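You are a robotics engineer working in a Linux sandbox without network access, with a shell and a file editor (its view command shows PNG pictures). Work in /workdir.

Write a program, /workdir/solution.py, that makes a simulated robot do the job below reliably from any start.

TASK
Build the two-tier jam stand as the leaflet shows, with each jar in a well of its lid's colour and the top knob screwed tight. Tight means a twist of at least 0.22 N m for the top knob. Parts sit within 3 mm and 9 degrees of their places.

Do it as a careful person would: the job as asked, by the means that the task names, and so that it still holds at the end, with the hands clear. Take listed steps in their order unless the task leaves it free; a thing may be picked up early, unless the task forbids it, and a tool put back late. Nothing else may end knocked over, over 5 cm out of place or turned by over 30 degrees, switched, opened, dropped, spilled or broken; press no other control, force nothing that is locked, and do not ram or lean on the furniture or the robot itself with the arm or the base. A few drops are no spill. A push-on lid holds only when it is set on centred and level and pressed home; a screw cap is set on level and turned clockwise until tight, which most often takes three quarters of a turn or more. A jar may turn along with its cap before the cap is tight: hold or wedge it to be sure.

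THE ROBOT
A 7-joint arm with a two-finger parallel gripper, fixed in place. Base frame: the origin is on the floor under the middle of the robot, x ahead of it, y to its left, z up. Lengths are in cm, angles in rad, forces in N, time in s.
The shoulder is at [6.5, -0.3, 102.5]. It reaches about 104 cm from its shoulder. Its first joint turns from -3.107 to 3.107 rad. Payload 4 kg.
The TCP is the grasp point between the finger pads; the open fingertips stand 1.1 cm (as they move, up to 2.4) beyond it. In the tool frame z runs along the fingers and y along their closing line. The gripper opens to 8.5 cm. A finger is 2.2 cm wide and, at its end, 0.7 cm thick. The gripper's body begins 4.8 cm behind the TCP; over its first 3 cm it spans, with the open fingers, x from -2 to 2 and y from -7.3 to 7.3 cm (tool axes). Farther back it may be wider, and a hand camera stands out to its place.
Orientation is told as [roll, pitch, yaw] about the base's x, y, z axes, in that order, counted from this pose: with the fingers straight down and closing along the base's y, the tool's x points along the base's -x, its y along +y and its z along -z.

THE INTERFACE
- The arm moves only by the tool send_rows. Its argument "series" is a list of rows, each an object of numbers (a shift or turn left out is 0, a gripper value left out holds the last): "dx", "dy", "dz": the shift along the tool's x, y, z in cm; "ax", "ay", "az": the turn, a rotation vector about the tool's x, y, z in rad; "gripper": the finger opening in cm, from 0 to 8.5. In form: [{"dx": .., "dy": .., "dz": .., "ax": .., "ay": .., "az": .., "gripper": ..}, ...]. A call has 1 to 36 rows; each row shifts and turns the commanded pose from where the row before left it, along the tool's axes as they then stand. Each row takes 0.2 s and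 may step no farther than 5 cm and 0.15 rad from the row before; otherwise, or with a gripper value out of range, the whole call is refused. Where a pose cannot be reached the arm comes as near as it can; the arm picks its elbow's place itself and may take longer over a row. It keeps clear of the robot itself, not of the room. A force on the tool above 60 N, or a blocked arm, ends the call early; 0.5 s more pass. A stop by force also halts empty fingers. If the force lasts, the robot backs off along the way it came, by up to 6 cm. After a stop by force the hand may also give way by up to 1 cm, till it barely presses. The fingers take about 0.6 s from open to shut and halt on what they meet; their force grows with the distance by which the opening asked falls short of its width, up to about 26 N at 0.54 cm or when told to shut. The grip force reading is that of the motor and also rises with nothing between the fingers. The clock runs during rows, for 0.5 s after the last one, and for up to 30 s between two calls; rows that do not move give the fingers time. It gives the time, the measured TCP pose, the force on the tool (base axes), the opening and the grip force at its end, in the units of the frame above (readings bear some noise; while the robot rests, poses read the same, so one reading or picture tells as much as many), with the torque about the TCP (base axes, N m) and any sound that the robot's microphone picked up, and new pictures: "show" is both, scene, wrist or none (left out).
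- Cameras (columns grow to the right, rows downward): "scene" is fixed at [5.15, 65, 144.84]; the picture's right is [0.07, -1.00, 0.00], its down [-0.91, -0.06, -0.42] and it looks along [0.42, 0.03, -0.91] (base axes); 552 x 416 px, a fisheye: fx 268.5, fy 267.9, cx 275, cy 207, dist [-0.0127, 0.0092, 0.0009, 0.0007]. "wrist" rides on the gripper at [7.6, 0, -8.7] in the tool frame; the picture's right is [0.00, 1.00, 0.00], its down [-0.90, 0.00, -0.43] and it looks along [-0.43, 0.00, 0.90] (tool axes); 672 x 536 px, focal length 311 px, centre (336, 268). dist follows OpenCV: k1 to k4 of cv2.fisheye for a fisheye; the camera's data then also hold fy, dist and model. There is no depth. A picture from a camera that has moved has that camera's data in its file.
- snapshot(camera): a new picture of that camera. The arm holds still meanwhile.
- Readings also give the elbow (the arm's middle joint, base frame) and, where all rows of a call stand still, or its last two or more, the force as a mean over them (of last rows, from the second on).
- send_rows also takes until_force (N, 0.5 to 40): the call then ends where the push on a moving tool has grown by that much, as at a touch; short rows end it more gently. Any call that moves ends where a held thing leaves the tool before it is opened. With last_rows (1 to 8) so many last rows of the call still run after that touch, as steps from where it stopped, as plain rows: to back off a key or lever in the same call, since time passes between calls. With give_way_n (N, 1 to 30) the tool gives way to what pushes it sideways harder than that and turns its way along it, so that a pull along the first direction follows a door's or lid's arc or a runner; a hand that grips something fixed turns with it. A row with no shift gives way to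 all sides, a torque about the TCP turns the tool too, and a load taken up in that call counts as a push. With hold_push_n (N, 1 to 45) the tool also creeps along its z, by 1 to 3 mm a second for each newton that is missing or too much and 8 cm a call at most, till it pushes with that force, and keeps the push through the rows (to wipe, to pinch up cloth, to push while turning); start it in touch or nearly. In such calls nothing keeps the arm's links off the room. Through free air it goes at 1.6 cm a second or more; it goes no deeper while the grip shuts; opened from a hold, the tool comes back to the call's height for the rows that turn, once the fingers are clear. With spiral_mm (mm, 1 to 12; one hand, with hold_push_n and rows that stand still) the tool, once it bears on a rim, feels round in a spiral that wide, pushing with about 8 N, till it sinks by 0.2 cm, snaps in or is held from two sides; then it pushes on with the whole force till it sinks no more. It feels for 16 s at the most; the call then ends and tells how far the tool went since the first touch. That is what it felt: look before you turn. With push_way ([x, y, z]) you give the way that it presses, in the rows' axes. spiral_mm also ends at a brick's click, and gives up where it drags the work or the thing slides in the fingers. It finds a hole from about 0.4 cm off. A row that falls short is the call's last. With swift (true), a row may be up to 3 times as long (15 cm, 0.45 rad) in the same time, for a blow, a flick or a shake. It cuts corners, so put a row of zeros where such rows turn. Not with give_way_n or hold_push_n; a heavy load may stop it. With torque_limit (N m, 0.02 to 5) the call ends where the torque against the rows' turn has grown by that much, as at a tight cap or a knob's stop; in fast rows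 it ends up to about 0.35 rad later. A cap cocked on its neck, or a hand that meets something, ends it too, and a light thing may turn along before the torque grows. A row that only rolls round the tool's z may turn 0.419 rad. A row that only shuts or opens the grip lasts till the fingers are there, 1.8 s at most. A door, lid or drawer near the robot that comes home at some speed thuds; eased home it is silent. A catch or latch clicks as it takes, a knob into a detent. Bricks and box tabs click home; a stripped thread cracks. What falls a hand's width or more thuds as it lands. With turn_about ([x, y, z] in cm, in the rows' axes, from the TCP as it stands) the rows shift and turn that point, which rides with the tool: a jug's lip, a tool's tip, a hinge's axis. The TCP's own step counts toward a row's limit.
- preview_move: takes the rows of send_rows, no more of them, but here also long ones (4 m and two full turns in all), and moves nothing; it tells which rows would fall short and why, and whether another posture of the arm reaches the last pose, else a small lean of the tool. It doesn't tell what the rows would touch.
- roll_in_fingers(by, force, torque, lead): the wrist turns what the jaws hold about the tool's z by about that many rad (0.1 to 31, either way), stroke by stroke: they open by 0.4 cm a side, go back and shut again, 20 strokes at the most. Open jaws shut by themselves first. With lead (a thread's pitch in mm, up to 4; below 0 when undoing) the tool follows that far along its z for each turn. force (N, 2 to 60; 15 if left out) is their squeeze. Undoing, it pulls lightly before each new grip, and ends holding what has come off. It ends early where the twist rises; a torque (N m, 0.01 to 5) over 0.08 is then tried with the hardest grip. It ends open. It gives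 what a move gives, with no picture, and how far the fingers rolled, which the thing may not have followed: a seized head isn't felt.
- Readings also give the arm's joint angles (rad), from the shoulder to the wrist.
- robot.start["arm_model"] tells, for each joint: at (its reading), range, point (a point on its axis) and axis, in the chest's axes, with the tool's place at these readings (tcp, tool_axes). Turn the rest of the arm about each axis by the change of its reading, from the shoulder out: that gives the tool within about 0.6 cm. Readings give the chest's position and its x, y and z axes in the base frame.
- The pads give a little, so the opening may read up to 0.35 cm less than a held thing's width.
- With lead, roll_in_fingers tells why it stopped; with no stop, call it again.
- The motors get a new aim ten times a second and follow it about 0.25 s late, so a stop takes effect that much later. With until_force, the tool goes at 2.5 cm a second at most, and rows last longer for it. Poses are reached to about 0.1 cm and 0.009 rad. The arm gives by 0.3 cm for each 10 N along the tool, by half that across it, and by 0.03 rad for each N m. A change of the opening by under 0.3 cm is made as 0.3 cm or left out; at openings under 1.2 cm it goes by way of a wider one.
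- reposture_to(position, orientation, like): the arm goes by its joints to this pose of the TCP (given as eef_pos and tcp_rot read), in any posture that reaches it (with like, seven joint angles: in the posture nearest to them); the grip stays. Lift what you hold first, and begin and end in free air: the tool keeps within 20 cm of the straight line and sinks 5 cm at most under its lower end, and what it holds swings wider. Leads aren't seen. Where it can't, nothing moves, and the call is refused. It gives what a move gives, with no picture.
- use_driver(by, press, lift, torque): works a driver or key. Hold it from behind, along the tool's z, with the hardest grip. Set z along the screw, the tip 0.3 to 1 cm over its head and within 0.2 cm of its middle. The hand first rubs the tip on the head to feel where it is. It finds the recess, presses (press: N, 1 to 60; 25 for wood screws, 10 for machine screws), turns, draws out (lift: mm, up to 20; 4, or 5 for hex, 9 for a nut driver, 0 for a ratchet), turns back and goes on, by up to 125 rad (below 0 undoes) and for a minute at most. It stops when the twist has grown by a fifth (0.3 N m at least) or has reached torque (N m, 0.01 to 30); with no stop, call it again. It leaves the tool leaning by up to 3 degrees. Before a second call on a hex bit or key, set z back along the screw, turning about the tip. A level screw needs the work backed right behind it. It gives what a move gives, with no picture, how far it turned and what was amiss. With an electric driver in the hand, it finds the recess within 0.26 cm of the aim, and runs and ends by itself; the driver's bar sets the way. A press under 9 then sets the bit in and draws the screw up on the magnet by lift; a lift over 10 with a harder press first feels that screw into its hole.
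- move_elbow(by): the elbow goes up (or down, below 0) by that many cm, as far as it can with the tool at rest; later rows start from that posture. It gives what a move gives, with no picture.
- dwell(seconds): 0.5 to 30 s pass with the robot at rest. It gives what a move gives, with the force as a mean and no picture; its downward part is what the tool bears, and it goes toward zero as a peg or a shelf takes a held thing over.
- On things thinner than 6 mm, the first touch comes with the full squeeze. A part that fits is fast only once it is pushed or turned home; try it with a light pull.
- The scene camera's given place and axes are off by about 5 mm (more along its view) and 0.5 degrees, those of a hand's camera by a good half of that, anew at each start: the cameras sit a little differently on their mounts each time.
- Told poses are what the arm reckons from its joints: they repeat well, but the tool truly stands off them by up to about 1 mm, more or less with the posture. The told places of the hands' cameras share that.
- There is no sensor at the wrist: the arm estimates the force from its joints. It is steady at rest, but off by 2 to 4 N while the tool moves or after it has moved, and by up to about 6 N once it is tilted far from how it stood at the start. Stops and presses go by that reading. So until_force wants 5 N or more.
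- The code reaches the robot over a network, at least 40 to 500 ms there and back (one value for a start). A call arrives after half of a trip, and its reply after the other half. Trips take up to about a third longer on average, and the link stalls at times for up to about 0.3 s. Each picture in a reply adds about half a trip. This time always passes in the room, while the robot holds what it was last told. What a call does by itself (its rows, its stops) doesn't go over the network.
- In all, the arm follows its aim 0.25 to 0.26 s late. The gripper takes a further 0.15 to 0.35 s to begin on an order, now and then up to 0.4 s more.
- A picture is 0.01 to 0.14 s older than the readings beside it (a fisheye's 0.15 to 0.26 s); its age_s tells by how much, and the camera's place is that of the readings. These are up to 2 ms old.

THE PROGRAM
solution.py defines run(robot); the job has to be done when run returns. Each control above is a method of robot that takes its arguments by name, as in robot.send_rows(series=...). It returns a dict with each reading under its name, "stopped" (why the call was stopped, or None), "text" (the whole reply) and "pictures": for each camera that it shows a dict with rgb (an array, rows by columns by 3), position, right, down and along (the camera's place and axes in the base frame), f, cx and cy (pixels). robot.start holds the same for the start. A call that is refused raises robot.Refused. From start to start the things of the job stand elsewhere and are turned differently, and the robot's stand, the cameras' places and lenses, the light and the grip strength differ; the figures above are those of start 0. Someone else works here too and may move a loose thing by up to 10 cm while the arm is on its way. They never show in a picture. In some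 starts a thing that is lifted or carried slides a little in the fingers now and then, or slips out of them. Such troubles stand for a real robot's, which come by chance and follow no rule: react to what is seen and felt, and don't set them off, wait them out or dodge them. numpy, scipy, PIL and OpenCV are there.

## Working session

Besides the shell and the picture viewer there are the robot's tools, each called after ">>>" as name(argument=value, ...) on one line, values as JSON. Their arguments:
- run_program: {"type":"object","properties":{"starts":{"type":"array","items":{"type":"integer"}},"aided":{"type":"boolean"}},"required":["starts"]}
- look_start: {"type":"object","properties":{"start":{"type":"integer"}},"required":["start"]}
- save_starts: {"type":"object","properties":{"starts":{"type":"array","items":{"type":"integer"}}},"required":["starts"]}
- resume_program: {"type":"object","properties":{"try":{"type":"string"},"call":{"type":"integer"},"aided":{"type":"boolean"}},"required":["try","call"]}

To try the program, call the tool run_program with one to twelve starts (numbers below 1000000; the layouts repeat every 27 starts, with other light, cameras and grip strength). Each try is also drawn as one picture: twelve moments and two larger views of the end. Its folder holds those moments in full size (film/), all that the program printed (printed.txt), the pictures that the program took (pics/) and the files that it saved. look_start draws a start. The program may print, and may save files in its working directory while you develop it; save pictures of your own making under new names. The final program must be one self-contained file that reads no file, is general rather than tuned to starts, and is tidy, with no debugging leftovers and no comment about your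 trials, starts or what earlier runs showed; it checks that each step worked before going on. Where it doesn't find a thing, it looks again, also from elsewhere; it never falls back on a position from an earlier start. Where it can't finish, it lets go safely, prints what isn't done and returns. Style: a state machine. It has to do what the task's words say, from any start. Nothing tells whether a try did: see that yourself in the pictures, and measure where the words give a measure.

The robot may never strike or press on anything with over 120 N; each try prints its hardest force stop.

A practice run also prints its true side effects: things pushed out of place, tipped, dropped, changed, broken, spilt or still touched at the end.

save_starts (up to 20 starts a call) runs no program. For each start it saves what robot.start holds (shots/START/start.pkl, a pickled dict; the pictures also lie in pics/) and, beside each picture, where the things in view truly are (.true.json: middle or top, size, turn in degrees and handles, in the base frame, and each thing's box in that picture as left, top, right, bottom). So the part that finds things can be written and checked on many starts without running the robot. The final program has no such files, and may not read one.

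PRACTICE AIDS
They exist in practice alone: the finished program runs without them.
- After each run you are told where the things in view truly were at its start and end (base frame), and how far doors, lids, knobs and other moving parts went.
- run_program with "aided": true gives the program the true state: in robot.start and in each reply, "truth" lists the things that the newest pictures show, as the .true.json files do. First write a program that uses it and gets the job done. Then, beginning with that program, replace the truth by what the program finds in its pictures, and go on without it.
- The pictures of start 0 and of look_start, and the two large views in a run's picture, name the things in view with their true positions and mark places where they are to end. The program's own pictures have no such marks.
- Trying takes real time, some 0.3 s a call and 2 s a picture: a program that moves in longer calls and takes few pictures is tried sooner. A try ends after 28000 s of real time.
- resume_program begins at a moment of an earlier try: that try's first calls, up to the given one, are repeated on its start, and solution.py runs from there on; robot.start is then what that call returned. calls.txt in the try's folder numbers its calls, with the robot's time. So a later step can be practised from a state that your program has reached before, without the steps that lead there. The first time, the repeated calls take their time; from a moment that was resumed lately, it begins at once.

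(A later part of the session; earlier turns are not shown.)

```bash
cd /workdir && cat src/g_task.py
```

```text
# ---------------------------------------------------------------- the state machine

State = Enum("State", "SURVEY SEARCH STUDY FIND_STAND CHOOSE APPROACH GRASP CARRY ALIGN LOWER "
                      "RELEASE CHECK THREAD TIGHTEN INSPECT RECOVER GIVE_UP DONE")

# How often a state may come up while the stand does not grow; the others may 40 times.
PATIENCE = {State.SURVEY: 3, State.SEARCH: 6, State.STUDY: 8, State.FIND_STAND: 6,
            State.INSPECT: 5, State.RECOVER: 10}

WIDEST_AZIMUTH = 1.75
SURVEY_RINGS = ((50.0, 108.0, 0.6), (31.0, 108.0, 0.3))  # distance, height, tilt
NUDGES = ((0, 0, 0), (0, 0, 0.08), (0, 0, -0.08), (0.17, 0, 0), (-0.17, 0, 0), (0, 0.17, 0), (0, -0.17, 0),
          (0, 0, 0.16), (0, 0, -0.16))  # shifts and turns to try when a part does not go in
TIGHT, PITCH = 0.4, 1.25  # the knob's twist in N m, and its thread's pitch in mm
SWEEP = 4.0  # the angle by which the wrist turns the knob at a time


class Builder:
    """Each state is a method that does one step, checks it and names the state that follows."""

    def __init__(self, robot):
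        self.robot, self.arm, self.world = robot, Arm(robot), World()
        self.visits = Counter()
        self.views = []  # the pictures on which the camera is calibrated
        self.job = self.plan = None
        self.load = None  # the held part, in the tool frame
        self.source = None  # how it stood when it was taken
        self.heading = 0.0  # the hand's heading for setting it down
        self.misses = 0  # failed attempts to set it down
        self.alarms = 0  # how often the stand seemed to be gone during this step
        self.twists = 0  # how often the seated knob has stood the full twist
        self.sought = Counter()  # what the last search did not find
        self.studied, self.inspected = False, True

    def work(self):
        state, built = State.SURVEY, 0
        while state is not State.DONE:
            if len(self.world.stand) > built and state is State.CHOOSE:
                self.visits, built = Counter(), len(self.world.stand)
            self.visits[state] += 1
            if self.visits[state] > PATIENCE.get(state, 40):
                state = State.GIVE_UP
            try:
                state = getattr(self, state.name.lower())()
            except (Halted, self.robot.Refused) as trouble:
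                print(f"{state.name}: {trouble}")
                state = State.DONE if state is State.GIVE_UP else State.RECOVER

    # ------------------------------------------------------------ moves and looks

    def route_to(self, pose):
        return Planner(self.world).route(self.arm.pose, pose, self.arm.width, self.load)

    def go(self, pose):
        """Goes to a pose by a free route."""
        route = self.route_to(pose)
        if route is None:
            raise Halted("there is no free route")
        self.arm.follow(route, 2.5 if self.load else 3.3)

    def rise(self):
        """Goes up until the hand is above everything."""
        start, end = self.arm.pose, perch(self.arm.pose)
        if start[2] < HIGH - 0.5 or slack(start) < 0:
            route = self.route_to(end)
            self.arm.follow([at_pose(start, end[2]), end] if route is None else route)

    def swing(self, pose, joints=None):
        """Goes to a pose above everything, in this posture or the best one."""
        self.rise()
        self.arm.reposture(pose, Planner(self.world).best_posture(pose[None])[0] if joints is None else joints)

    def picture(self):
        view = View(self.arm.picture(), self.world.mount)
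        if self.load:
            self.world.held.take_pose(self.load.out_of(view.tcp, view.tool))
        view.blockers = self.world.blockers()
        return view

    def look(self):
        view = self.picture()
        self.world.see(view)
        return view

    def peer(self, point, turn, distance, height, tilt):
        """Looks at a point from some distance before it, heading off the outward direction by turn."""
        arm, planner = self.arm, Planner(self.world)
        pose = planner.vantage(point, turn, distance, height, tilt)
        if pose is not None:
            route = planner.easy_route(arm.pose, pose, arm.width, arm.joints)
            if route is None:
                self.swing(perch(pose))
                self.go(pose)
            else:
                arm.follow(route)
        return self.look()

    def holding(self):
        return abs(self.arm.width - self.job.width) < 0.45

    def stand_is_gone(self, view):
        """Whether a picture lacks the stand; a doubt that keeps coming to nothing is set aside."""
        if self.world.stand_is_there(view) is not False or self.alarms > 2:
            return False
        self.world.find_stand(view)
        self.alarms, self.studied = self.alarms + 1, False
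        return True

    # ------------------------------------------------------------ finding things

    def survey(self):
        """Sweeps the table both ways from where the hand is, until no parts lie ahead."""
        world, arm = self.world, self.arm
        begin = float(np.clip(azimuth(arm.point), -1.3, 1.3))
        arm.follow([at_pose(arm.pose, 111.0)])
        for direction in (1, -1):
            for step, angle in enumerate(direction * np.arange(direction * begin, WIDEST_AZIMUTH, 0.27)):
                self.swing(ring_pose(angle, *SURVEY_RINGS[(step + (direction < 0)) % 2]))
                self.views.append(self.picture())
                world.mount.learn_cast(self.views)
                world.add(detect(self.views[-1], SIZE))
                ahead = [t for t in world.loose() if t.score > 0.5 and direction * (azimuth(t.origin) - angle) > -0.1]
                if step and not ahead and self.visits[State.SURVEY] == 1:
                    break
        if len(world.loose()) < 8:
            return State.SURVEY
        world.calibrate(self.views)
        world.map_table(self.views)
        return State.CHOOSE

    def search(self):
        """Looks for missing parts, first below the hand and then all over the table, each time from new sides."""
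        world, count = self.world, self.visits[State.SEARCH]
        spot, spots = at_height(self.arm.point, TABLE), world.lookouts(count)
        height = 88.0 if count > 1 and world.stand else 100.0
        while True:
            view = self.peer(spot, 0.5 * (-1) ** (count + len(spots)), 6, height, 0.6)
            if world.stand and self.stand_is_gone(view):
                return State.FIND_STAND
            if not spots or not world.missing():
                break
            spot = spots.pop(int(np.argmin(apart(spots, spot))))
        self.sought = world.missing()
        return State.CHOOSE

    def study(self):
        """Looks at the post from three sides, to learn its place and turn and to calibrate the camera."""
        world = self.world
        foot, views = world.stand[0], []
        for turn, height, tilt in ((-0.7, 97.0, 0.93), (0.0, 102.0, 0.6), (0.7, 97.0, 0.93)):
            views.append(self.peer(foot.origin, turn, 8, height, tilt))
            if self.stand_is_gone(views[-1]):
                return State.FIND_STAND
        before = foot.copy()
        if self.views:
            world.calibrate(self.views + views, [(foot, views)])
        adjust([(foot, views)], reaches=(5, 3, 2, 1.5))
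        if not world.on_stand(LARGE):
            turn_to_post(views, foot)
        shift_along(world.stand[1:], before, foot)
        self.views, self.studied = [], True
        return State.CHOOSE

    def find_stand(self):
        """Looks for the stand from high up, after someone has moved it."""
        world, count = self.world, self.visits[State.FIND_STAND]
        self.rise()
        view = self.peer(world.stand[0].origin, 0.25 * (count // 2) * (-1) ** count, 14, 108.0, 0.6)
        return State.CHOOSE if world.stand_is_there(view) or world.find_stand(view) else State.FIND_STAND

    # ------------------------------------------------------------ one transfer

    def choose(self):
        """Decides what is to be done next."""
        world = self.world
        world.stand = world.stand or world.loose(FOOT)
        if not world.stand or world.missing() - self.sought:
            return State.SEARCH
        if not self.studied:
            return State.STUDY
        places, _ = open_places(world)
        if not places and self.twists < 2:
            return State.TIGHTEN
        if not self.inspected and (not places or places[0].kind not in JARS):
            return State.INSPECT
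        if not places:
            self.rise()
            print("The stand is built, with each jar in its well and the knob tight.")
            return State.DONE
        self.job, self.plan = next_job(world)
        return State.APPROACH if self.job else State.SEARCH

    def approach(self):
        """Goes to above the part, looking again on the way, since it may have been moved."""
        world, job, grip = self.world, self.job, self.plan.grip
        thing, planned = job.thing, job.thing.copy()
        self.swing(perch(grip), self.plan.joints)
        self.arm.grip(OPEN)
        for stage in range(4):
            view = self.look()
            if self.stand_is_gone(view):
                return State.FIND_STAND
            before = thing.copy()
            if thing.kind != FOOT and view.coverage(thing) > 0.4 and rate(view, thing, 0.9) < 0.3:
                thing.take_pose(before)
                thing.score = 0.0 if stage else thing.score
            turns = job.headings(thing) - grip[3]
            if apart(thing.middle, planned.middle) > 1.5 or thing not in world.obstacles() or min(abs(turns)) > 0.3:
                return State.CHOOSE
            target = job.grips([grip[3] + min(turns, key=abs)], grip[4:])[0]
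            if stage and apart(target, self.arm.pose) < 0.6:
                self.plan = Plan(target, self.plan.joints)
                return State.GRASP
            self.go(raised(target, job.hover))
        return State.RECOVER

    def grasp(self):
        """Takes the part and raises it a little, if the fingers shut at its width."""
        world, arm, job, grip = self.world, self.arm, self.job, self.plan.grip
        thing, hover = job.thing, raised(grip, job.hover)
        arm.grip(job.width + TAKING_PLAY)
        arm.follow([hover])
        if not arm.feel_down(grip, force=9):
            arm.grip(0)
        if not self.holding():
            world.failed.append(grip)
            arm.grip(job.width + TAKING_PLAY)
            arm.follow([hover])
            return State.CHOOSE
        self.source, self.misses = thing.copy(), 0
        self.load = thing.into(*tool_pose(arm.reply))
        self.load.origin[1] -= self.load.middle[1]
        world.take(thing)
        arm.follow([raised(grip, job.lift)], 1.0)
        return State.CARRY

    def carry(self):
        """Takes the load to its goal, or back to where it was if the goal has proved too hard."""
        arm = self.arm
        if self.misses > 3:
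            self.turn_back()
        route = Planner(self.world).delivery(self.job, self.load, arm.pose, arm.joints)
        if route is None:
            raise Halted("there is no way to the place")
        self.heading = route[-1, 3]
        arm.follow(route, 2.5)
        return State.LOWER if self.job.kind == FOOT else State.ALIGN

    def turn_back(self):
        self.world.failed.append(self.plan.grip)
        self.job = Job(self.job.thing, self.source, endwise=self.job.endwise)
        self.misses, self.studied = 0, False

    def placing(self, nudge=(0, 0, 0)):
        """The hand's pose that brings the load to its goal, shifted and turned by a nudge."""
        job, heading = self.job, self.heading
        goal = job.goal()
        if job.on_post and job.kind in TIERS:
            held = self.load.out_of(np.zeros(3), attitude(heading, self.arm.pose[4]))
            heading += wrap(goal.yaw - held.yaw, np.pi / 2)
        elif job.base and not job.on_post:  # a tier tips under the jar that is set on it
            goal.origin[2] = job.base.origin[2] + PLATE - TIER_PLAY * apart(goal.origin, job.base.origin)
        goal.origin[:2] += nudge[:2]
        return placings(self.load, goal, np.array([heading + nudge[2]]))[0]

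    def align(self):
        """Looks at the load and its goal in one picture, and brings the one above the other."""
        world, arm, job = self.world, self.arm, self.job
        for _ in range(3):
            view = self.picture()
            if not self.holding():
                return State.RECOVER
            world.refit_load(view)
            self.load = world.held.into(view.tcp, view.tool)
            if job.base and self.stand_is_gone(view):
                self.turn_back()
                return State.CARRY
            if job.on_post:
                world.refit_post(view)
            elif job.base:
                world.refit_tier(view, job.base)
            above = raised(self.placing(), job.rise())
            far = span(arm.pose, above) > 0.6
            level = max(above[2], arm.pose[2])
            arm.follow([at_pose(arm.pose, level), at_pose(above, level), above], 1.5)
            if not far or job.on_post or not job.base:
                break
        return State.LOWER

    def lower(self):
        """Feels the load down to its goal; after a first miss it also tries small shifts and turns."""
        job, arm = self.job, self.arm
        for nudge in NUDGES[:None if self.misses else 1]:
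            place = self.placing(nudge)
            marks = [place[2] + TABLE + z - seat(job.kind) for z in (SIZE[FOOT][1], POST_TOP)] if job.on_post else []
            arm.follow([at_pose(place, arm.pose[2])], 1.0)
            arm.feel_down(raised(place, 0.03), marks)
            if not self.holding():
                return State.RECOVER
            if arm.pose[2] - place[2] < job.leeway():
                return State.THREAD if job.kind == KNOB and job.on_post else State.RELEASE
            arm.follow([raised(arm.pose, 0.6)], 1.0)
        return self.missed()

    def missed(self):
        """Takes the load back up for another attempt."""
        arm = self.arm
        self.misses += 1
        arm.follow([at_pose(arm.pose, max(arm.pose[2], self.placing()[2] + self.job.rise()))], 1.5)
        return State.CARRY

    def settle(self):
        """Counts the load as standing at its goal."""
        world, job = self.world, self.job
        thing, goal = job.thing, job.goal()
        if thing.radius > 5:
            goal.axes = spin(2, self.load.out_of(*tool_pose(self.arm.reply)).yaw)
        thing.take_pose(goal)
        self.load, self.alarms = None, 0
        if thing.kind == FOOT:
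            world.held, world.stand, self.studied = None, [thing] + world.stand, False
            shift_along(world.stand[1:], self.source, thing)
        else:
            world.put(thing, job.base is not None)
        self.inspected &= not (job.base and thing.kind in JARS + (KNOB,))

    def release(self):
        arm, job = self.arm, self.job
        self.settle()
        arm.grip(job.width + LEAVING_PLAY)
        arm.follow([raised(arm.pose, job.retreat())], 2.0)
        return State.CHECK

    def check(self):
        """Makes sure that the part is on the stand, if need be by looking from other sides."""
        world, thing = self.world, self.job.thing
        view = self.look()
        if not self.job.base or world.confirms(view, thing):
            return State.CHOOSE
        for turn in (-1.2, 1.2):
            if world.confirms(self.peer(thing.origin, turn, 12, thing.origin[2] + 12, 0.93), thing):
                return State.CHOOSE
        world.forget(thing)
        return State.CHOOSE

    # ------------------------------------------------------------ finishing and mishaps

    def thread(self):
        """Turns the knob onto its thread, and lets go only if it then stands a light pull."""
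        arm = self.arm
        knob = self.load.out_of(arm.point, arm.axes)
        arm.send(raised(placings(self.load, knob, arm.pose[3] - np.linspace(0, 0.9, 9)), -0.1), torque_limit=TIGHT)
        down = arm.pose
        arm.send(raised(down, np.linspace(0.1, 0.8, 8)), until_force=7)
        if self.holding() and arm.pose[2] > down[2] + 0.45:
            return self.missed()
        self.settle()
        return State.TIGHTEN

    def twist(self, angle):
        """Turns the knob, and tells whether it stopped at the full twist."""
        reply = self.robot.roll_in_fingers(by=angle, lead=PITCH * np.sign(angle), torque=TIGHT, force=25)
        self.arm.read(reply, True)
        return "twist" in (reply["stopped"] or "")

    def tighten(self):
        """Screws the knob down by one sweep; it is tight once it sits on the washer and stands the twist."""
        world, arm = self.world, self.arm
        knob = world.on_stand(KNOB)
        self.job = Job(knob, knob, world.stand[0])
        pose = self.job.grips([azimuth(knob.origin) + SWEEP / 2], [0.0])[0]
        arm.grip(self.job.width + TAKING_PLAY + 0.2)
        if np.linalg.norm(arm.point - pose[:3]) > 1.0:
            self.swing(perch(pose))
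            if self.stand_is_gone(self.picture()):
                return State.FIND_STAND
            self.go(raised(pose, 2.5))
            if world.refit_knob(self.picture(), knob) < 0.25:
                return State.CHECK
        arm.follow([pose])
        resists = self.twist(SWEEP)
        seen = world.refit_knob(self.picture(), knob) > 0.25
        seated = seen and knob.origin[2] < seat(KNOB) + 0.35
        self.twists = self.twists + 1 if resists and seated else 0
        if not seen:
            arm.follow([raised(arm.pose, 3.5)], 2.0)
        elif resists and not seated:
            self.twist(-1.0)
        return State.CHOOSE

    def inspect(self):
        """Looks at the stand from three sides, to see that every jar is down in its well."""
        world = self.world
        foot, views = world.stand[0], []
        top = max(thing.origin[2] + thing.height for thing in world.stand[1:])
        for turn, distance, height, tilt in ((-1.3, 15, 5, 0.93), (0.0, 9, 12, 0.6), (1.3, 15, 5, 0.93)):
            views.append(self.peer(foot.origin, turn, distance, top + height, tilt))
            if self.stand_is_gone(views[-1]):
                return State.FIND_STAND
        world.check_jars(views)
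        self.inspected = True
        return State.CHOOSE

    def recover(self):
        """Goes on after a move that went wrong, with the load or without it."""
        world, arm, job = self.world, self.arm, self.job
        if world.area is None:
            return State.SURVEY
        if not self.load:
            world.failed += [self.plan.grip] if self.plan else []
            self.rise()
            return State.CHOOSE
        arm.grip(0)
        if self.holding():
            self.misses += 2
            world.failed.append(self.placing())
            arm.follow([raised(arm.pose, 0.0 if job.kind == FOOT else 1.5)], 1.0)
            return State.CARRY
        where = self.load.out_of(arm.point, arm.axes).origin
        print(f"The {job.kind} has slipped out of the fingers.")
        if job.kind == FOOT:
            self.job = Job(job.thing, Thing(FOOT, at_height(where, TABLE)))
        if apart(where, self.job.goal().origin) < 0.6:
            return State.RELEASE
        self.load = world.held = None
        self.sought = Counter()
        self.rise()
        arm.grip(OPEN)
        return State.SEARCH

    def give_up(self):
        """Tells what is not done, sets a load down and takes the hand clear."""
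        world, arm = self.world, self.arm
        left = [f"{count} x {kind}" for kind, count in (Counter(COUNT) - Counter(t.kind for t in world.stand)).items()]
        print("Not done:", "; ".join(["not on the stand: " + ", ".join(left)] * bool(left)
                                     + ["the knob is not tight"] * (self.twists < 2)
                                     + ["not all jars were seen in their wells"] * (not self.inspected)))
        if self.load:
            self.turn_back()
            route = Planner(world).delivery(self.job, self.load, arm.pose, arm.joints)
            if route is not None:
                arm.follow(route, 2.5)
            arm.feel_down(at_pose(arm.pose, TABLE + 2))
            arm.grip(self.job.width + LEAVING_PLAY)
            self.load = world.held = None
        self.rise()
        return State.DONE


def run(robot):
    Builder(robot).work()
```

```bash
cd /workdir && cat build.sh dev/hook.py dev/fallen.py dev/exp.py dev/ev.sh; ls dev runs | head -100
```

```text
#!/bin/sh
cd /workdir; cat src/[a-z]_*.py > solution.py; for f in "$@"; do cat dev/$f.py >> solution.py; done; python -c "import solution" && wc -l solution.py


# ================================================================ development hook
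import pickle as _pk, time as _tm
_TN={'jam stand foot':FOOT,'large tier':LARGE,'small tier':SMALL,'strawberry jam jar':RED,'marmalade jar':ORANGE,'grape jelly jar':PURPLE,'short black sleeve':BLACK,'long brass sleeve':BRASS,'green sleeve':GREEN,'thick washer':WASHER,'top knob':KNOB}
_LOG=open('log.txt','w'); _SNAP=[]; _B=[None]; _CALLS=[0]
def _log(*a): print(*a,file=_LOG,flush=True)
def _r(x,n=2): return np.round(np.asarray(x,float),n).tolist()
def _truth(reply):
    T=reply.get('truth') or []; T=T['things'] if isinstance(T,dict) else T
    return [t for t in T if t['name'] in _TN]
def _err(thing,reply=None):
    T=[t for t in _truth(reply or _B[0].arm.reply) if _TN[t['name']]==thing.kind]
    if not T: return 'n/a'
    m=thing.middle; t=min(T,key=lambda t:np.linalg.norm(np.array(t['centre'])-m))
    s=f"err{_r(m-t['centre'])} tilt {t.get('tilt')}/{np.degrees(thing.lean):.1f}"
    if thing.radius>5: s+=f" dyaw {np.degrees(wrap(thing.yaw-np.radians(t['yaw']),np.pi/2)):.1f}"
    return s
def _dump(t): return t and (t.kind,t.origin.copy(),t.axes.copy(),float(t.score))
class _Robot:
    def __init__(s,r): s._r=r; s.start=r.start; s.Refused=r.Refused
    def __getattr__(s,name):
        def call(**k):
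            try: rep=getattr(s._r,name)(**k)
            except s._r.Refused as e: _log('    REFUSED',name,str(e)[:200]); raise
            _CALLS[0]+=1
            extra=[l for l in rep['text'].split('\n') if any(w in l for w in('reach','sound','thud','click','crack','short'))]
            if rep['stopped'] or extra or name=='roll_in_fingers': _log(f"    #{_CALLS[0]} {name} t{rep.get('time_s')} pos{rep['eef_pos']} F{rep['contact_force']} M{rep['moment']} w{rep['grip_width']} q{_r(rep['joint angles'],1)}",rep['stopped'],extra, rep['text'][rep['text'].find('fingers rolled'):][:34].replace('\n',' | ') if name=='roll_in_fingers' else '')
            return rep
        return call
def _wrap(cls,name,after):
    f=getattr(cls,name)
    def g(self,*a,**k):
        out=f(self,*a,**k); after(self,out,*a); return out
    setattr(cls,name,g)
def _pic(b,view):
    w=b.world; rep=dict(b.arm.reply); p=dict(rep['pictures']['wrist']); p['rgb']=cv2.imencode('.png',np.asarray(p['rgb'],np.uint8))[1]; rep['pictures']={'wrist':p}
    _SNAP.append(dict(reply=rep,offset=w.mount.offset.copy(),cast=w.mount.cast.copy(),stand=[_dump(t) for t in w.stand],guesses=[_dump(t) for t in w.guesses],held=_dump(w.held),leaflet=w.leaflet and dict(w.leaflet.__dict__),area=w.area,state=_STATE[0],job=b.job and _dump(b.job.thing)))
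    _log(f'  pic {len(_SNAP)-1}',*(['ODD',_odd(rep)] if _odd(rep) else []))
_STATE=['']
_wrap(Builder,'picture',_pic)
_wrap(World,'refit_load',lambda w,o,v:_log('    load',_err(w.held),o,'sup %.2f cov %.2f'%(w.held.score,v.coverage(w.held)),'slid %.2f'%np.linalg.norm(_B[0].load.out_of(v.tcp,v.tool).origin-w.held.origin)))
_wrap(World,'refit_knob',lambda w,o,v,k:_log('    knob z %.2f sup %.2f'%(k.origin[2],o)))
_wrap(World,'confirms',lambda w,o,v,t:_log('    confirms',o,t.kind,_err(t),'sup %.2f cov %.2f'%(v.support(t),v.coverage(t))))
_wrap(World,'find_stand',lambda w,o,v:_log('    find_stand',o,_err(w.stand[0])))
_wrap(World,'check_jars',lambda w,o,v:_log('    jars',[round(float(t.score),2) for t in w.stand if t.kind in JARS],'loose',[(t.kind,_r(t.origin),round(float(t.score),2)) for t in w.guesses if t.origin[2]>75]))
def _odd(rep): return [(_TN[t['name']],t['centre'],t.get('tilt')) for t in _truth(rep) if (t.get('tilt') or 0)>6]
_wrap(World,'refit_post',lambda w,o,v:_log('    post',_err(w.stand[0]),'sup %.2f cov %.2f'%(v.support(w.stand[0]),v.coverage(w.stand[0]))))
_wrap(World,'refit_tier',lambda w,o,v,t:_log('    tier',_err(t),'sup %.2f cov %.2f'%(v.support(t),v.coverage(t))))
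_wrap(World,'stand_is_there',lambda w,o,v:_log('    stand',o,w.landmark(v).kind,'sup %.2f cov %.2f'%(v.support(w.landmark(v)),v.coverage(w.landmark(v))),_err(w.landmark(v))))
_wrap(World,'calibrate',lambda w,o,*a:_log('    mount',_r(w.mount.offset,4),'missing',dict(w.wanted()-Counter(t.kind for t in w.loose())),'low',[(t.kind,round(float(t.score),2)) for t in w.loose() if t.score<.55]))
import io as _io
_SAVED={}; _RESUME=None; _ALL=Counter()
class _P(_pk.Pickler):
    def persistent_id(s,o): return o.__name__ if isinstance(o,type) and globals().get(o.__name__) is o and o is not Counter else None
class _U(_pk.Unpickler):
    def persistent_load(s,n): return globals()[n]
def _save(b,name):
    d={k:v for k,v in b.__dict__.items() if k not in('robot','arm','views','visits','plan')}; d['plan']=b.plan and tuple(b.plan); d['aim']=(b.arm.point,b.arm.axes)
    f=_io.BytesIO(); _P(f).dump(d); _SAVED[_CALLS[0],name]=f.getvalue()
def _restore(b,run,call,name):
    d=_U(_io.BytesIO(_pk.load(open(f'/workdir/runs/{run}/states.pkl','rb'))[call,name])).load()
    b.arm.point,b.arm.axes=d.pop('aim'); d['plan']=d['plan'] and Plan(*d['plan']); b.__dict__.update(d); _CALLS[0]=call
    Builder.survey=lambda b: State[name.upper()]
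def _state(name):
    f=getattr(Builder,name)
    def g(b):
        _save(b,name); _STATE[0]=name; t0=_tm.process_time()
        if name=='recover' and b.load: _log('    truth of load',_err(b.load.out_of(*tool_pose(b.arm.reply))),'load at',_r(b.load.out_of(*tool_pose(b.arm.reply)).origin,1))
        _log(f"{name.upper()} #{_CALLS[0]} t{b.arm.reply.get('time_s')} pose{_r(b.arm.pose)} q{_r(b.arm.joints,1)}")
        out=f(b); j=b.job
        if name=='choose' and j and out is State.APPROACH: _log(f"  JOB {j.kind} {'' if j.base else 'ASIDE'} from{_r(j.thing.origin,1)} score {j.thing.score:.2f} to{_r(j.goal().origin,1)} grip h{b.plan.grip[3]-azimuth(b.plan.grip):.2f} t{b.plan.grip[4]:.2f} cpu {_tm.process_time()-t0:.1f}")
        if name=='approach': _log('    thing',_err(j.thing),'score %.2f'%j.thing.score)
        if name=='study': _log('    foot',_err(b.world.stand[0]))
        if name=='grasp': _log('    width',b.arm.width)
        if name=='grasp' and b.load: _log('    gripped',_err(b.load.out_of(*tool_pose(b.arm.reply))),b.arm.reply['grip_force'])
        if name=='carry' and b.load: _log('    carried',_err(b.load.out_of(*tool_pose(b.arm.reply))),b.arm.width,b.arm.reply['contact_force'])
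        if name=='lower' and b.load: _log('    lowered',_err(b.load.out_of(*tool_pose(b.arm.reply))),'above goal %.2f'%(b.load.out_of(*tool_pose(b.arm.reply)).origin[2]-j.goal().origin[2]),b.arm.reply['contact_force'])
        if name=='search': _log('    missing',dict(b.world.missing()))
        _ALL[name]+=1
        return out
    setattr(Builder,name,g)
for _s in State:
    if hasattr(Builder,_s.name.lower()): _state(_s.name.lower())
def run(robot):
    b=_B[0]=Builder(_Robot(robot)); t0=_tm.time()
    if _RESUME: _restore(b,*_RESUME)
    try: b.work()
    finally:
        _pk.dump(_SAVED,open('states.pkl','wb'))
        _log('END real',round(_tm.time()-t0),'cpu',round(_tm.process_time()),dict(_ALL)); [_pk.dump(_SNAP[i:i+20],open(f'snaps{i//20:03}.pkl','wb')) for i in range(0,len(_SNAP),20)]
        print('end',{k:v for k,v in _ALL.items() if k in('search','study','grasp','lower','recover','tighten','inspect','find_stand')})
exec(open('/workdir/dev/snap.py').read().split("if __name__")[0])
import re
def cases():
    out=[]
    for run in ('024_start2','024_start0'):
        S=snaps(run); p=0
        for l in open(f'/workdir/runs/{run}/log.txt'):
            if l.startswith('  pic'): p=int(l.split()[1])
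            m=re.match(r'LAID (.*?) (\d\.\d+) (\[.*?\]) (\[.*?\])',l)
            if m:
                mid,ax=np.array(eval(m[3])),np.array(eval(m[4])); t=resting(m[1],at_height(mid,TABLE),np.arccos(ax[2]),bearing((0,0),ax))
                pics=[p]
                while pics[-1]+1<len(S) and S[pics[-1]+1]['state']=='laid': pics.append(pics[-1]+1)
                out.append((run,t,pics))
    return out
def crop(v,things,at,half=4.0,size=220):
    c=v.project(at); r=half*v.scale(at); k=size/(2*r)
    M=np.array([[k,0,size/2-k*c[0]],[0,k,size/2-k*c[1]]]); im=cv2.warpAffine(((v.rgb/255)**.7*255).astype(np.uint8)[:,:,::-1].copy(),M,(size,size),flags=cv2.INTER_CUBIC)
    for t in things:
        _,uv,n,w,_=v.trace(t)
        for q,ok,ww in zip(uv,sample(v.clear,uv),w):
            if ww>0 and ok>.99: cv2.circle(im,tuple(int(round(x)) for x in (q-c)*k+size/2),1,(0,255,0) if ww>.55 else (255,128,0),-1)
    return im
if __name__=='__main__':
    ims=[]
    for run,t,pics in cases():
        if t.kind in eval(sys.argv[1]):
            for i in pics[:3]:
                w,v=load(run,i); ims.append(label(crop(v,[t]*int(sys.argv[2]),t.middle,size=240),f'{run[-1]}:{i}'))
    sheet(ims,6)

_rate=rate
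def rate(v,t,r): return _rate(v,t,r) if t.upright else 0.9
def run(robot):
    b=_B[0]=Builder(_Robot(robot)); arm,w=b.arm,b.world; rng=np.random.default_rng(int(robot.start['eef_pos'][0]*10))
    def move(t,lean):
        w.handled[t]=0
        for spot in islice(free_spots(w,t,w.stand[0].origin),4):
            for k in range(4):
                b.job=Job(t,resting(t.kind,spot,lean,rng.random()*6.28)); b.plan=Planner(w,t).transfer(b.job)
                if b.plan:
                    s=State.APPROACH
                    while s not in (State.CHOOSE,State.RECOVER,State.FIND_STAND): s=getattr(b,s.name.lower())()
                    _log('LAID',t.kind,lean,_r(t.middle),_r(t.axes[:,2]),_err(t)); _STATE[0]='laid'
                    for turn,d,h,tl in((-.9,6,88,.6),(.9,8,88,.75)): b.peer(at_height(t.middle,TABLE),turn,d,h,tl)
                    return True
    try:
        b.survey(); w.stand=w.loose(FOOT); b.study()
        for kind,n in ((KNOB,2),(BRASS,1),(GREEN,1),(BLACK,1),(RED,2),(ORANGE,2),(PURPLE,2)):
          try:
            for t in sorted(w.loose(kind),key=lambda t:abs(radius(t.origin)-55)):
                if move(t,np.pi/2):
                    b.peer(at_height(t.middle,TABLE),0,6,100,.6)
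                    if n>1 and t.lying: move(t,np.pi)
                    break
          except Halted as e:
            _log('HALT',e); print('HALT',e)
            if b.load: return
            b.rise()
        b.visits[State.SEARCH]=1; w.missing=lambda:Counter([KNOB]); b.search()
    finally:
        [_pk.dump(_SNAP[i:i+20],open(f'snaps{i//20:03}.pkl','wb')) for i in range(0,len(_SNAP),20)]; w.__dict__.pop('missing',0); _save(b,'choose'); _pk.dump(_SAVED,open('states.pkl','wb')); print(_CALLS)
#!/bin/sh
# events of interest in runs
for d in "$@"; do echo "=== $d"; awk '
/JOB/{job=$2" "$3" "($4=="ASIDE"?"aside":"")" "$(NF-2); n++}
/^[A-Z_]+ #/{st=$1; call=$2}
/ slid /{ if ($NF>0.3) print n, job, "SLID", $0}
/left the tool|out of reach|thud|crack|truth of load|find_stand|confirms False|stand False|missing \{.[a-z]|loose \[\(/{print n, job, st, call, $0}
/lowered/{ for(i=1;i<=NF;i++) if($i=="goal") g=$(i+1); if (g>0.3 && job !~ /knob|foot/) print n, job, $0}
/ODD/{ if ($0!~last || last=="") print n, $0; last=substr($0,index($0,"ODD")+7,12)}
/^END/{print}' /workdir/runs/$d/log.txt | sed 's/  */ /g; s/; the commanded pose.*//; s/out of reach, approached as far as the arm can//' | cut -c1-${W:-230}; done
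dev:
base.py
col.py
data.py
ed.py
ev.sh
exp.py
fallen.py
handgrid.py
hook.py
known.py
lib.py
mont.py
mont2.py
mont3.py
mont4.py
snap.py
t_dbg.py
t_det.py
t_fit.py
t_free.py
t_ik.py
t_map.py
t_plan.py
t_shape.py
t_sim.py
t_slide.py
t_sup.py
t_time.py
t_world.py
t_yaw.py
worlds.pkl

runs:
003_start4
004_start0
005_start1
006_start1
007_start1
008_start0
009_start10
009_start13
009_start15
009_start19
009_start2
009_start7
010_start0
010_start15
010_start7
011_start3
011_start5
012_start0
013_start1
013_start11
013_start12
013_start16
013_start20
013_start21
013_start25
013_start4
014_start0
014_start1
015_start0
015_start1
015_start2
015_start3
015_start4
015_start5
016_start2
016_start3
016_start4
016_start5
017_start3
018_start3
019_start3
020_start5
021_start5
022_start5
023_start0
023_start2
024_start0
024_start2
```

```bash
cd /workdir && grep -h "load " runs/01[5-9]*/log.txt runs/02*/log.txt | grep slid | awk '$NF>0.25' | cut -c1-160; echo; grep -h "load " runs/016*/log.txt | grep slid | awk '{for(i=1;i<=NF;i++) if($i=="sup") print $(i+1)}' | sort -n | awk '{a[NR]=$1} END{print a[1],a[int(NR*.05)],a[int(NR*.25)],a[int(NR/2)],a[NR]}'; cat dev/t_slide.py dev/snap.py; grep -n REFUSED runs/024*/log.txt
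```

```text
    load err[0.12, -0.11, 0.09] tilt 0/0.1 sup 0.95 cov 0.53 slid 0.39
    load err[0.09, -0.06, 0.18] tilt 0/0.2 sup 0.87 cov 0.53 slid 0.44
    load err[0.05, -0.09, 0.08] tilt 0/0.2 dyaw 0.4 sup 0.68 cov 0.55 slid 0.40
    load err[-0.03, -0.3, -0.32] tilt 0/0.4 sup 0.88 cov 0.54 slid 1.35
    load n/a sup 0.50 cov 0.71 slid 1.64
    load err[-0.03, 0.03, -0.12] tilt 1/0.5 dyaw -0.1 sup 0.64 cov 0.54 slid 1.14
    load n/a sup 0.50 cov 0.71 slid 1.63
    load n/a True sup 0.65 cov 0.67 slid 1.15
    load n/a True sup 0.65 cov 0.67 slid 1.15
    load n/a True sup 0.34 cov 0.80 slid 2.16
    load err[-0.24, -0.85, -2.24] tilt 179/177.0 True sup 0.38 cov 0.94 slid 2.42
    load n/a True sup 0.47 cov 0.68 slid 1.69

0.20 0.27 0.70 0.86 0.95
exec(open('/workdir/dev/snap.py').read().split("if __name__")[0])
from collections import defaultdict
H=defaultdict(list)
for run in ['015_start%d'%i for i in range(6)]:
    S=snaps(run); last=None
    for i,d in enumerate(S[:100]):
        if d['state']=='align' and last!='align':
            w,v=load(run,i); t=w.held; o=t.copy(); t0=time.time(); sup=w.refit_load(v); base=t.copy(); tr=true_of(v,t)
            r=['%.2f'%np.linalg.norm(base.origin-o.origin)+('(%.2f)'%np.linalg.norm(t.middle-tr['centre']) if tr else '')]
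            for dz in (.3,.5,1,1.6):
                t.take_pose(o); t.origin[2]+=dz; w.refit_load(v); r.append('%.2f'%np.linalg.norm(t.origin-base.origin))
            H[t.kind].append(' '.join(r))
        last=d['state']
for k,v in H.items(): print(k,' | '.join(v))
exec(open('/workdir/dev/lib.py').read())
_C={}
def snaps(run):
    if run not in _C: _C[run]=[d for f in sorted(glob.glob(f'/workdir/runs/{run}/snaps*.pkl')) for d in pickle.load(open(f,'rb'))]
    return _C[run]
def reply_of(d):
    rep=dict(d['reply']); p=dict(rep['pictures']['wrist']); p['rgb']=cv2.imdecode(p['rgb'],1); rep['pictures']={'wrist':p}; return rep
def load(run,i,mount=None):
    d=snaps(run)[i]; w=World()
    if mount: w.mount=mount
    else: w.mount.offset=d['offset'].copy(); w.mount.cast=d['cast']
    w.stand=[Thing(*t) for t in d['stand']]; w.guesses=[Thing(*t) for t in d['guesses']]; w.held=d['held'] and Thing(*d['held']); w.area=d['area']
    if d['leaflet']: w.leaflet=Leaflet.__new__(Leaflet); w.leaflet.__dict__=dict(d['leaflet'])
    rep=reply_of(d); v=View(rep,w.mount); v.blockers=w.blockers(); v.reply=rep
    return w,v
def truths(v):
    T=v.reply.get('truth') or []; T=T['things'] if isinstance(T,dict) else T
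    return [t for t in T if t['name'] in TN]
def true_of(v,thing):
    T=[t for t in truths(v) if TN[t['name']]==thing.kind]
    return min(T,key=lambda t:np.linalg.norm(np.array(t['centre'])-thing.middle)) if T else None
def sheet(ims,cols=2,name='a'):
    ims=list(ims)
    while len(ims)%cols: ims.append(np.zeros_like(ims[0]))
    cv2.imwrite(f'/workdir/pics/{name}.png',np.vstack([np.hstack(ims[i:i+cols]) for i in range(0,len(ims),cols)]))
def label(im,s): cv2.putText(im,str(s),(8,22),0,.7,(0,255,255),2); return im
if __name__=='__main__' and len(sys.argv)>2:
    out=[]
    for a in sys.argv[2:]:
        w,v=load(sys.argv[1],int(a.rstrip('r'))); out.append(label(draw(v,[] if a[-1]=='r' else w.blockers()+w.loose(),label=False),a))
    sheet(out,2 if len(out)<5 else 3)
runs/024_start0/log.txt:11:    REFUSED reposture_to it found no way there; nothing moved
runs/024_start0/log.txt:16:    REFUSED reposture_to it found no way there; nothing moved
```

```bash
cd /workdir && sed -n 1,30p runs/024_start0/log.txt | cut -c1-220; grep -h "load " runs/016*/log.txt runs/024*/log.txt| grep slid | awk '{for(i=1;i<=NF;i++) if($i=="sup" && $(i+1)<0.55) print}' | cut -c1-150; grep -n -B12 -A25 "slid 2.16" runs/024_start0/log.txt | cut -c1-220
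```

```text
SURVEY #0 t0.0 pose[25.21, 33.55, 103.76, 3.14, 0.0] q[1.0, 0.2, -0.0, 1.7, 0.0, 1.3, 2.1]
  pic 0
  pic 1
  pic 2
  pic 3
  pic 4
  pic 5
  pic 6
  pic 7
  pic 8
    REFUSED reposture_to it found no way there; nothing moved
  pic 9
  pic 10
  pic 11
  pic 12
    REFUSED reposture_to it found no way there; nothing moved
  pic 13
    mount [0.1784, 0.167, -0.0102, 0.0017, -0.0034, -0.0031] missing {} low []
STUDY #29 t61.5 pose[3.57, -30.91, 108.0, -1.65, 0.3] q[-1.8, -0.2, -0.1, 2.0, -0.0, 1.1, 0.1]
  pic 14
    stand True foot sup 0.73 cov 1.00 err[-0.28, -0.01, 0.0] tilt 0/0.0 dyaw -44.0
  pic 15
    stand True foot sup 0.71 cov 1.00 err[-0.28, -0.01, 0.0] tilt 0/0.0 dyaw -44.0
  pic 16
    stand True foot sup 0.47 cov 1.00 err[-0.28, -0.01, 0.0] tilt 0/0.0 dyaw -44.0
    mount [0.1093, 0.1028, -0.0415, 0.0015, -0.0031, -0.0043] missing {} low []
    foot err[-0.15, 0.05, 0.0] tilt 0/0.0 dyaw -3.5
APPROACH #36 t89.2 pose[49.74, 37.51, 96.99, 1.5, 0.93] q[-0.4, 1.0, -1.4, 1.8, 0.6, 0.4, 0.7]
  pic 17
    stand None foot sup 0.00 cov 0.00 err[-0.15, 0.05, 0.0] tilt 0/0.0 dyaw -3.5
    load n/a sup 0.52 cov 0.71 slid 0.18
    load n/a sup 0.39 cov 0.59 slid 0.05
    load n/a sup 0.50 cov 0.71 slid 1.64
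    load n/a sup 0.20 cov 0.65 slid 0.08
    load n/a sup 0.23 cov 0.63 slid 0.04
    load n/a sup 0.22 cov 0.63 slid 0.03
    load n/a sup 0.25 cov 0.63 slid 0.02
    load n/a sup 0.25 cov 0.63 slid 0.02
    load n/a sup 0.25 cov 0.62 slid 0.08
    load n/a sup 0.28 cov 0.63 slid 0.05
    load n/a sup 0.27 cov 0.61 slid 0.03
    load n/a sup 0.29 cov 0.59 slid 0.04
    load n/a True sup 0.34 cov 0.80 slid 2.16
    load err[-0.01, -0.08, -0.29] tilt 178/179.6 False sup 0.36 cov 0.70 slid 0.07
    load err[-0.24, -0.85, -2.24] tilt 179/177.0 True sup 0.38 cov 0.94 slid 2.42
    load n/a False sup 0.36 cov 0.69 slid 0.11
    load n/a True sup 0.47 cov 0.68 slid 1.69
29-  pic 17
30-    stand None foot sup 0.00 cov 0.00 err[-0.15, 0.05, 0.0] tilt 0/0.0 dyaw -3.5
31-  pic 18
32-    stand None foot sup 0.00 cov 0.00 err[-0.15, 0.05, 0.0] tilt 0/0.0 dyaw -3.5
33-    thing n/a score 0.71
34-GRASP #42 t113.3 pose[17.92, 54.54, 83.54, 0.05, -0.52] q[0.7, 1.2, -1.1, 1.1, -2.6, -1.4, 1.6]
35-    width 3.4
36-    gripped n/a 25.6
37-CARRY #47 t123.9 pose[18.0, 54.62, 81.37, 0.05, -0.52] q[0.7, 1.3, -1.1, 1.1, -2.6, -1.3, 1.7]
38-    carried n/a 3.4 [-0.1, 2.2, -0.1]
39-ALIGN #49 t132.6 pose[24.11, 49.23, 79.74, 0.39, 1.05] q[1.5, 1.0, -0.3, 2.0, -1.4, -1.3, 0.2]
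40-  pic 19
41:    load n/a True sup 0.34 cov 0.80 slid 2.16
42-LOWER #51 t135.3 pose[23.68, 49.01, 81.75, 0.39, 1.08] q[1.5, 1.0, -0.3, 2.0, -1.4, -1.3, 0.2]
43-    lowered n/a above goal -0.02 [1.4, 0.6, 2.5]
44-RELEASE #52 t137.7 pose[23.69, 49.0, 78.26, 0.39, 1.08] q[1.6, 1.1, -0.3, 2.0, -1.4, -1.3, 0.2]
45-CHECK #54 t140.5 pose[23.71, 48.99, 82.06, 0.39, 1.08] q[1.5, 1.0, -0.3, 2.0, -1.4, -1.3, 0.2]
46-  pic 20
47-LAID top knob 1.5707963267948966 [26.0, 50.0, 75.63] [-0.92, -0.38, 0.0] n/a
48-  pic 21
49-  pic 22
50-  pic 23
51-APPROACH #63 t168.6 pose[23.79, 44.43, 100.01, 1.19, 0.6] q[1.6, 0.1, 0.5, 2.1, -0.3, 0.3, 0.3]
52-  pic 24
53-    stand None foot sup 0.74 cov 0.15 err[-0.15, 0.05, 0.0] tilt 0/0.0 dyaw -3.5
54-  pic 25
55-    stand None foot sup 0.00 cov 0.00 err[-0.15, 0.05, 0.0] tilt 0/0.0 dyaw -3.5
56-    thing n/a score 0.90
57-GRASP #69 t184.7 pose[25.79, 49.91, 82.73, 0.39, -0.52] q[0.8, 1.1, -0.5, 0.9, 0.1, 1.5, -0.8]
58-    width 4.83
59-LAID top knob 3.141592653589793 [26.0, 50.0, 75.63] [-0.92, -0.38, 0.0] n/a
60-  pic 26
61-  pic 27
62-APPROACH #81 t218.9 pose[29.97, 43.05, 88.0, 2.09, 0.75] q[0.5, 0.6, -0.1, 1.9, -1.0, 0.8, 2.3]
63-  pic 28
64-    stand True foot sup 0.68 cov 1.00 err[-0.15, 0.05, 0.0] tilt 0/0.0 dyaw -3.5
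65-  pic 29
66-    stand True foot sup 0.89 cov 0.66 err[-0.15, 0.05, 0.0] tilt 0/0.0 dyaw -3.5
```

```bash
cd /workdir && cat dev/lib.py && python dev/fallen.py "(KNOB,)+JARS" 0
```

```text
import pickle,json,glob,time,sys
for f in sorted(glob.glob('/workdir/src/[a-z]_*.py')): exec(compile(open(f).read(),f,'exec'))
def truth(s): return json.load(open(f'/workdir/shots/{s%27}/pics/000_scene.true.json'))['things']
TN={'jam stand foot':FOOT,'large tier':LARGE,'small tier':SMALL,'strawberry jam jar':RED,'marmalade jar':ORANGE,'grape jelly jar':PURPLE,'short black sleeve':BLACK,'long brass sleeve':BRASS,'green sleeve':GREEN,'thick washer':WASHER,'top knob':KNOB}
def draw(v,things,k=1,gam=.75,label=True):
    im=cv2.resize(((v.rgb/255)**gam*255).astype(np.uint8)[:,:,::-1],None,fx=k,fy=k,interpolation=cv2.INTER_CUBIC)
    for t in things:
        _,uv,n,w,_=v.trace(t)
        for (x,y),ok,ww in zip(uv,sample(v.clear,uv),w): 
            if abs(x)<2000 and abs(y)<2000 and ww>0 and ok>.99: cv2.circle(im,(int(round((x+.5)*k-.5)),int(round((y+.5)*k-.5))),0 if k<2 else 1,(0,255,0),-1)
        if label:
            x,y=v.project(t.middle)*k
            if abs(x)<5000 and abs(y)<5000: cv2.putText(im,f'{t.kind[:3]}{t.score:.2f}',(int(x)+12,int(y)),0,.4,(255,255,0),1)
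    return im
def learn_cast(V,m): m.learn_cast(V)
SURV=[(int(f.split('start')[1].split('/')[0]),f) for f in sorted(glob.glob('/workdir/runs/009*/shots.pkl')+glob.glob('/workdir/runs/013*/shots.pkl'))]
```

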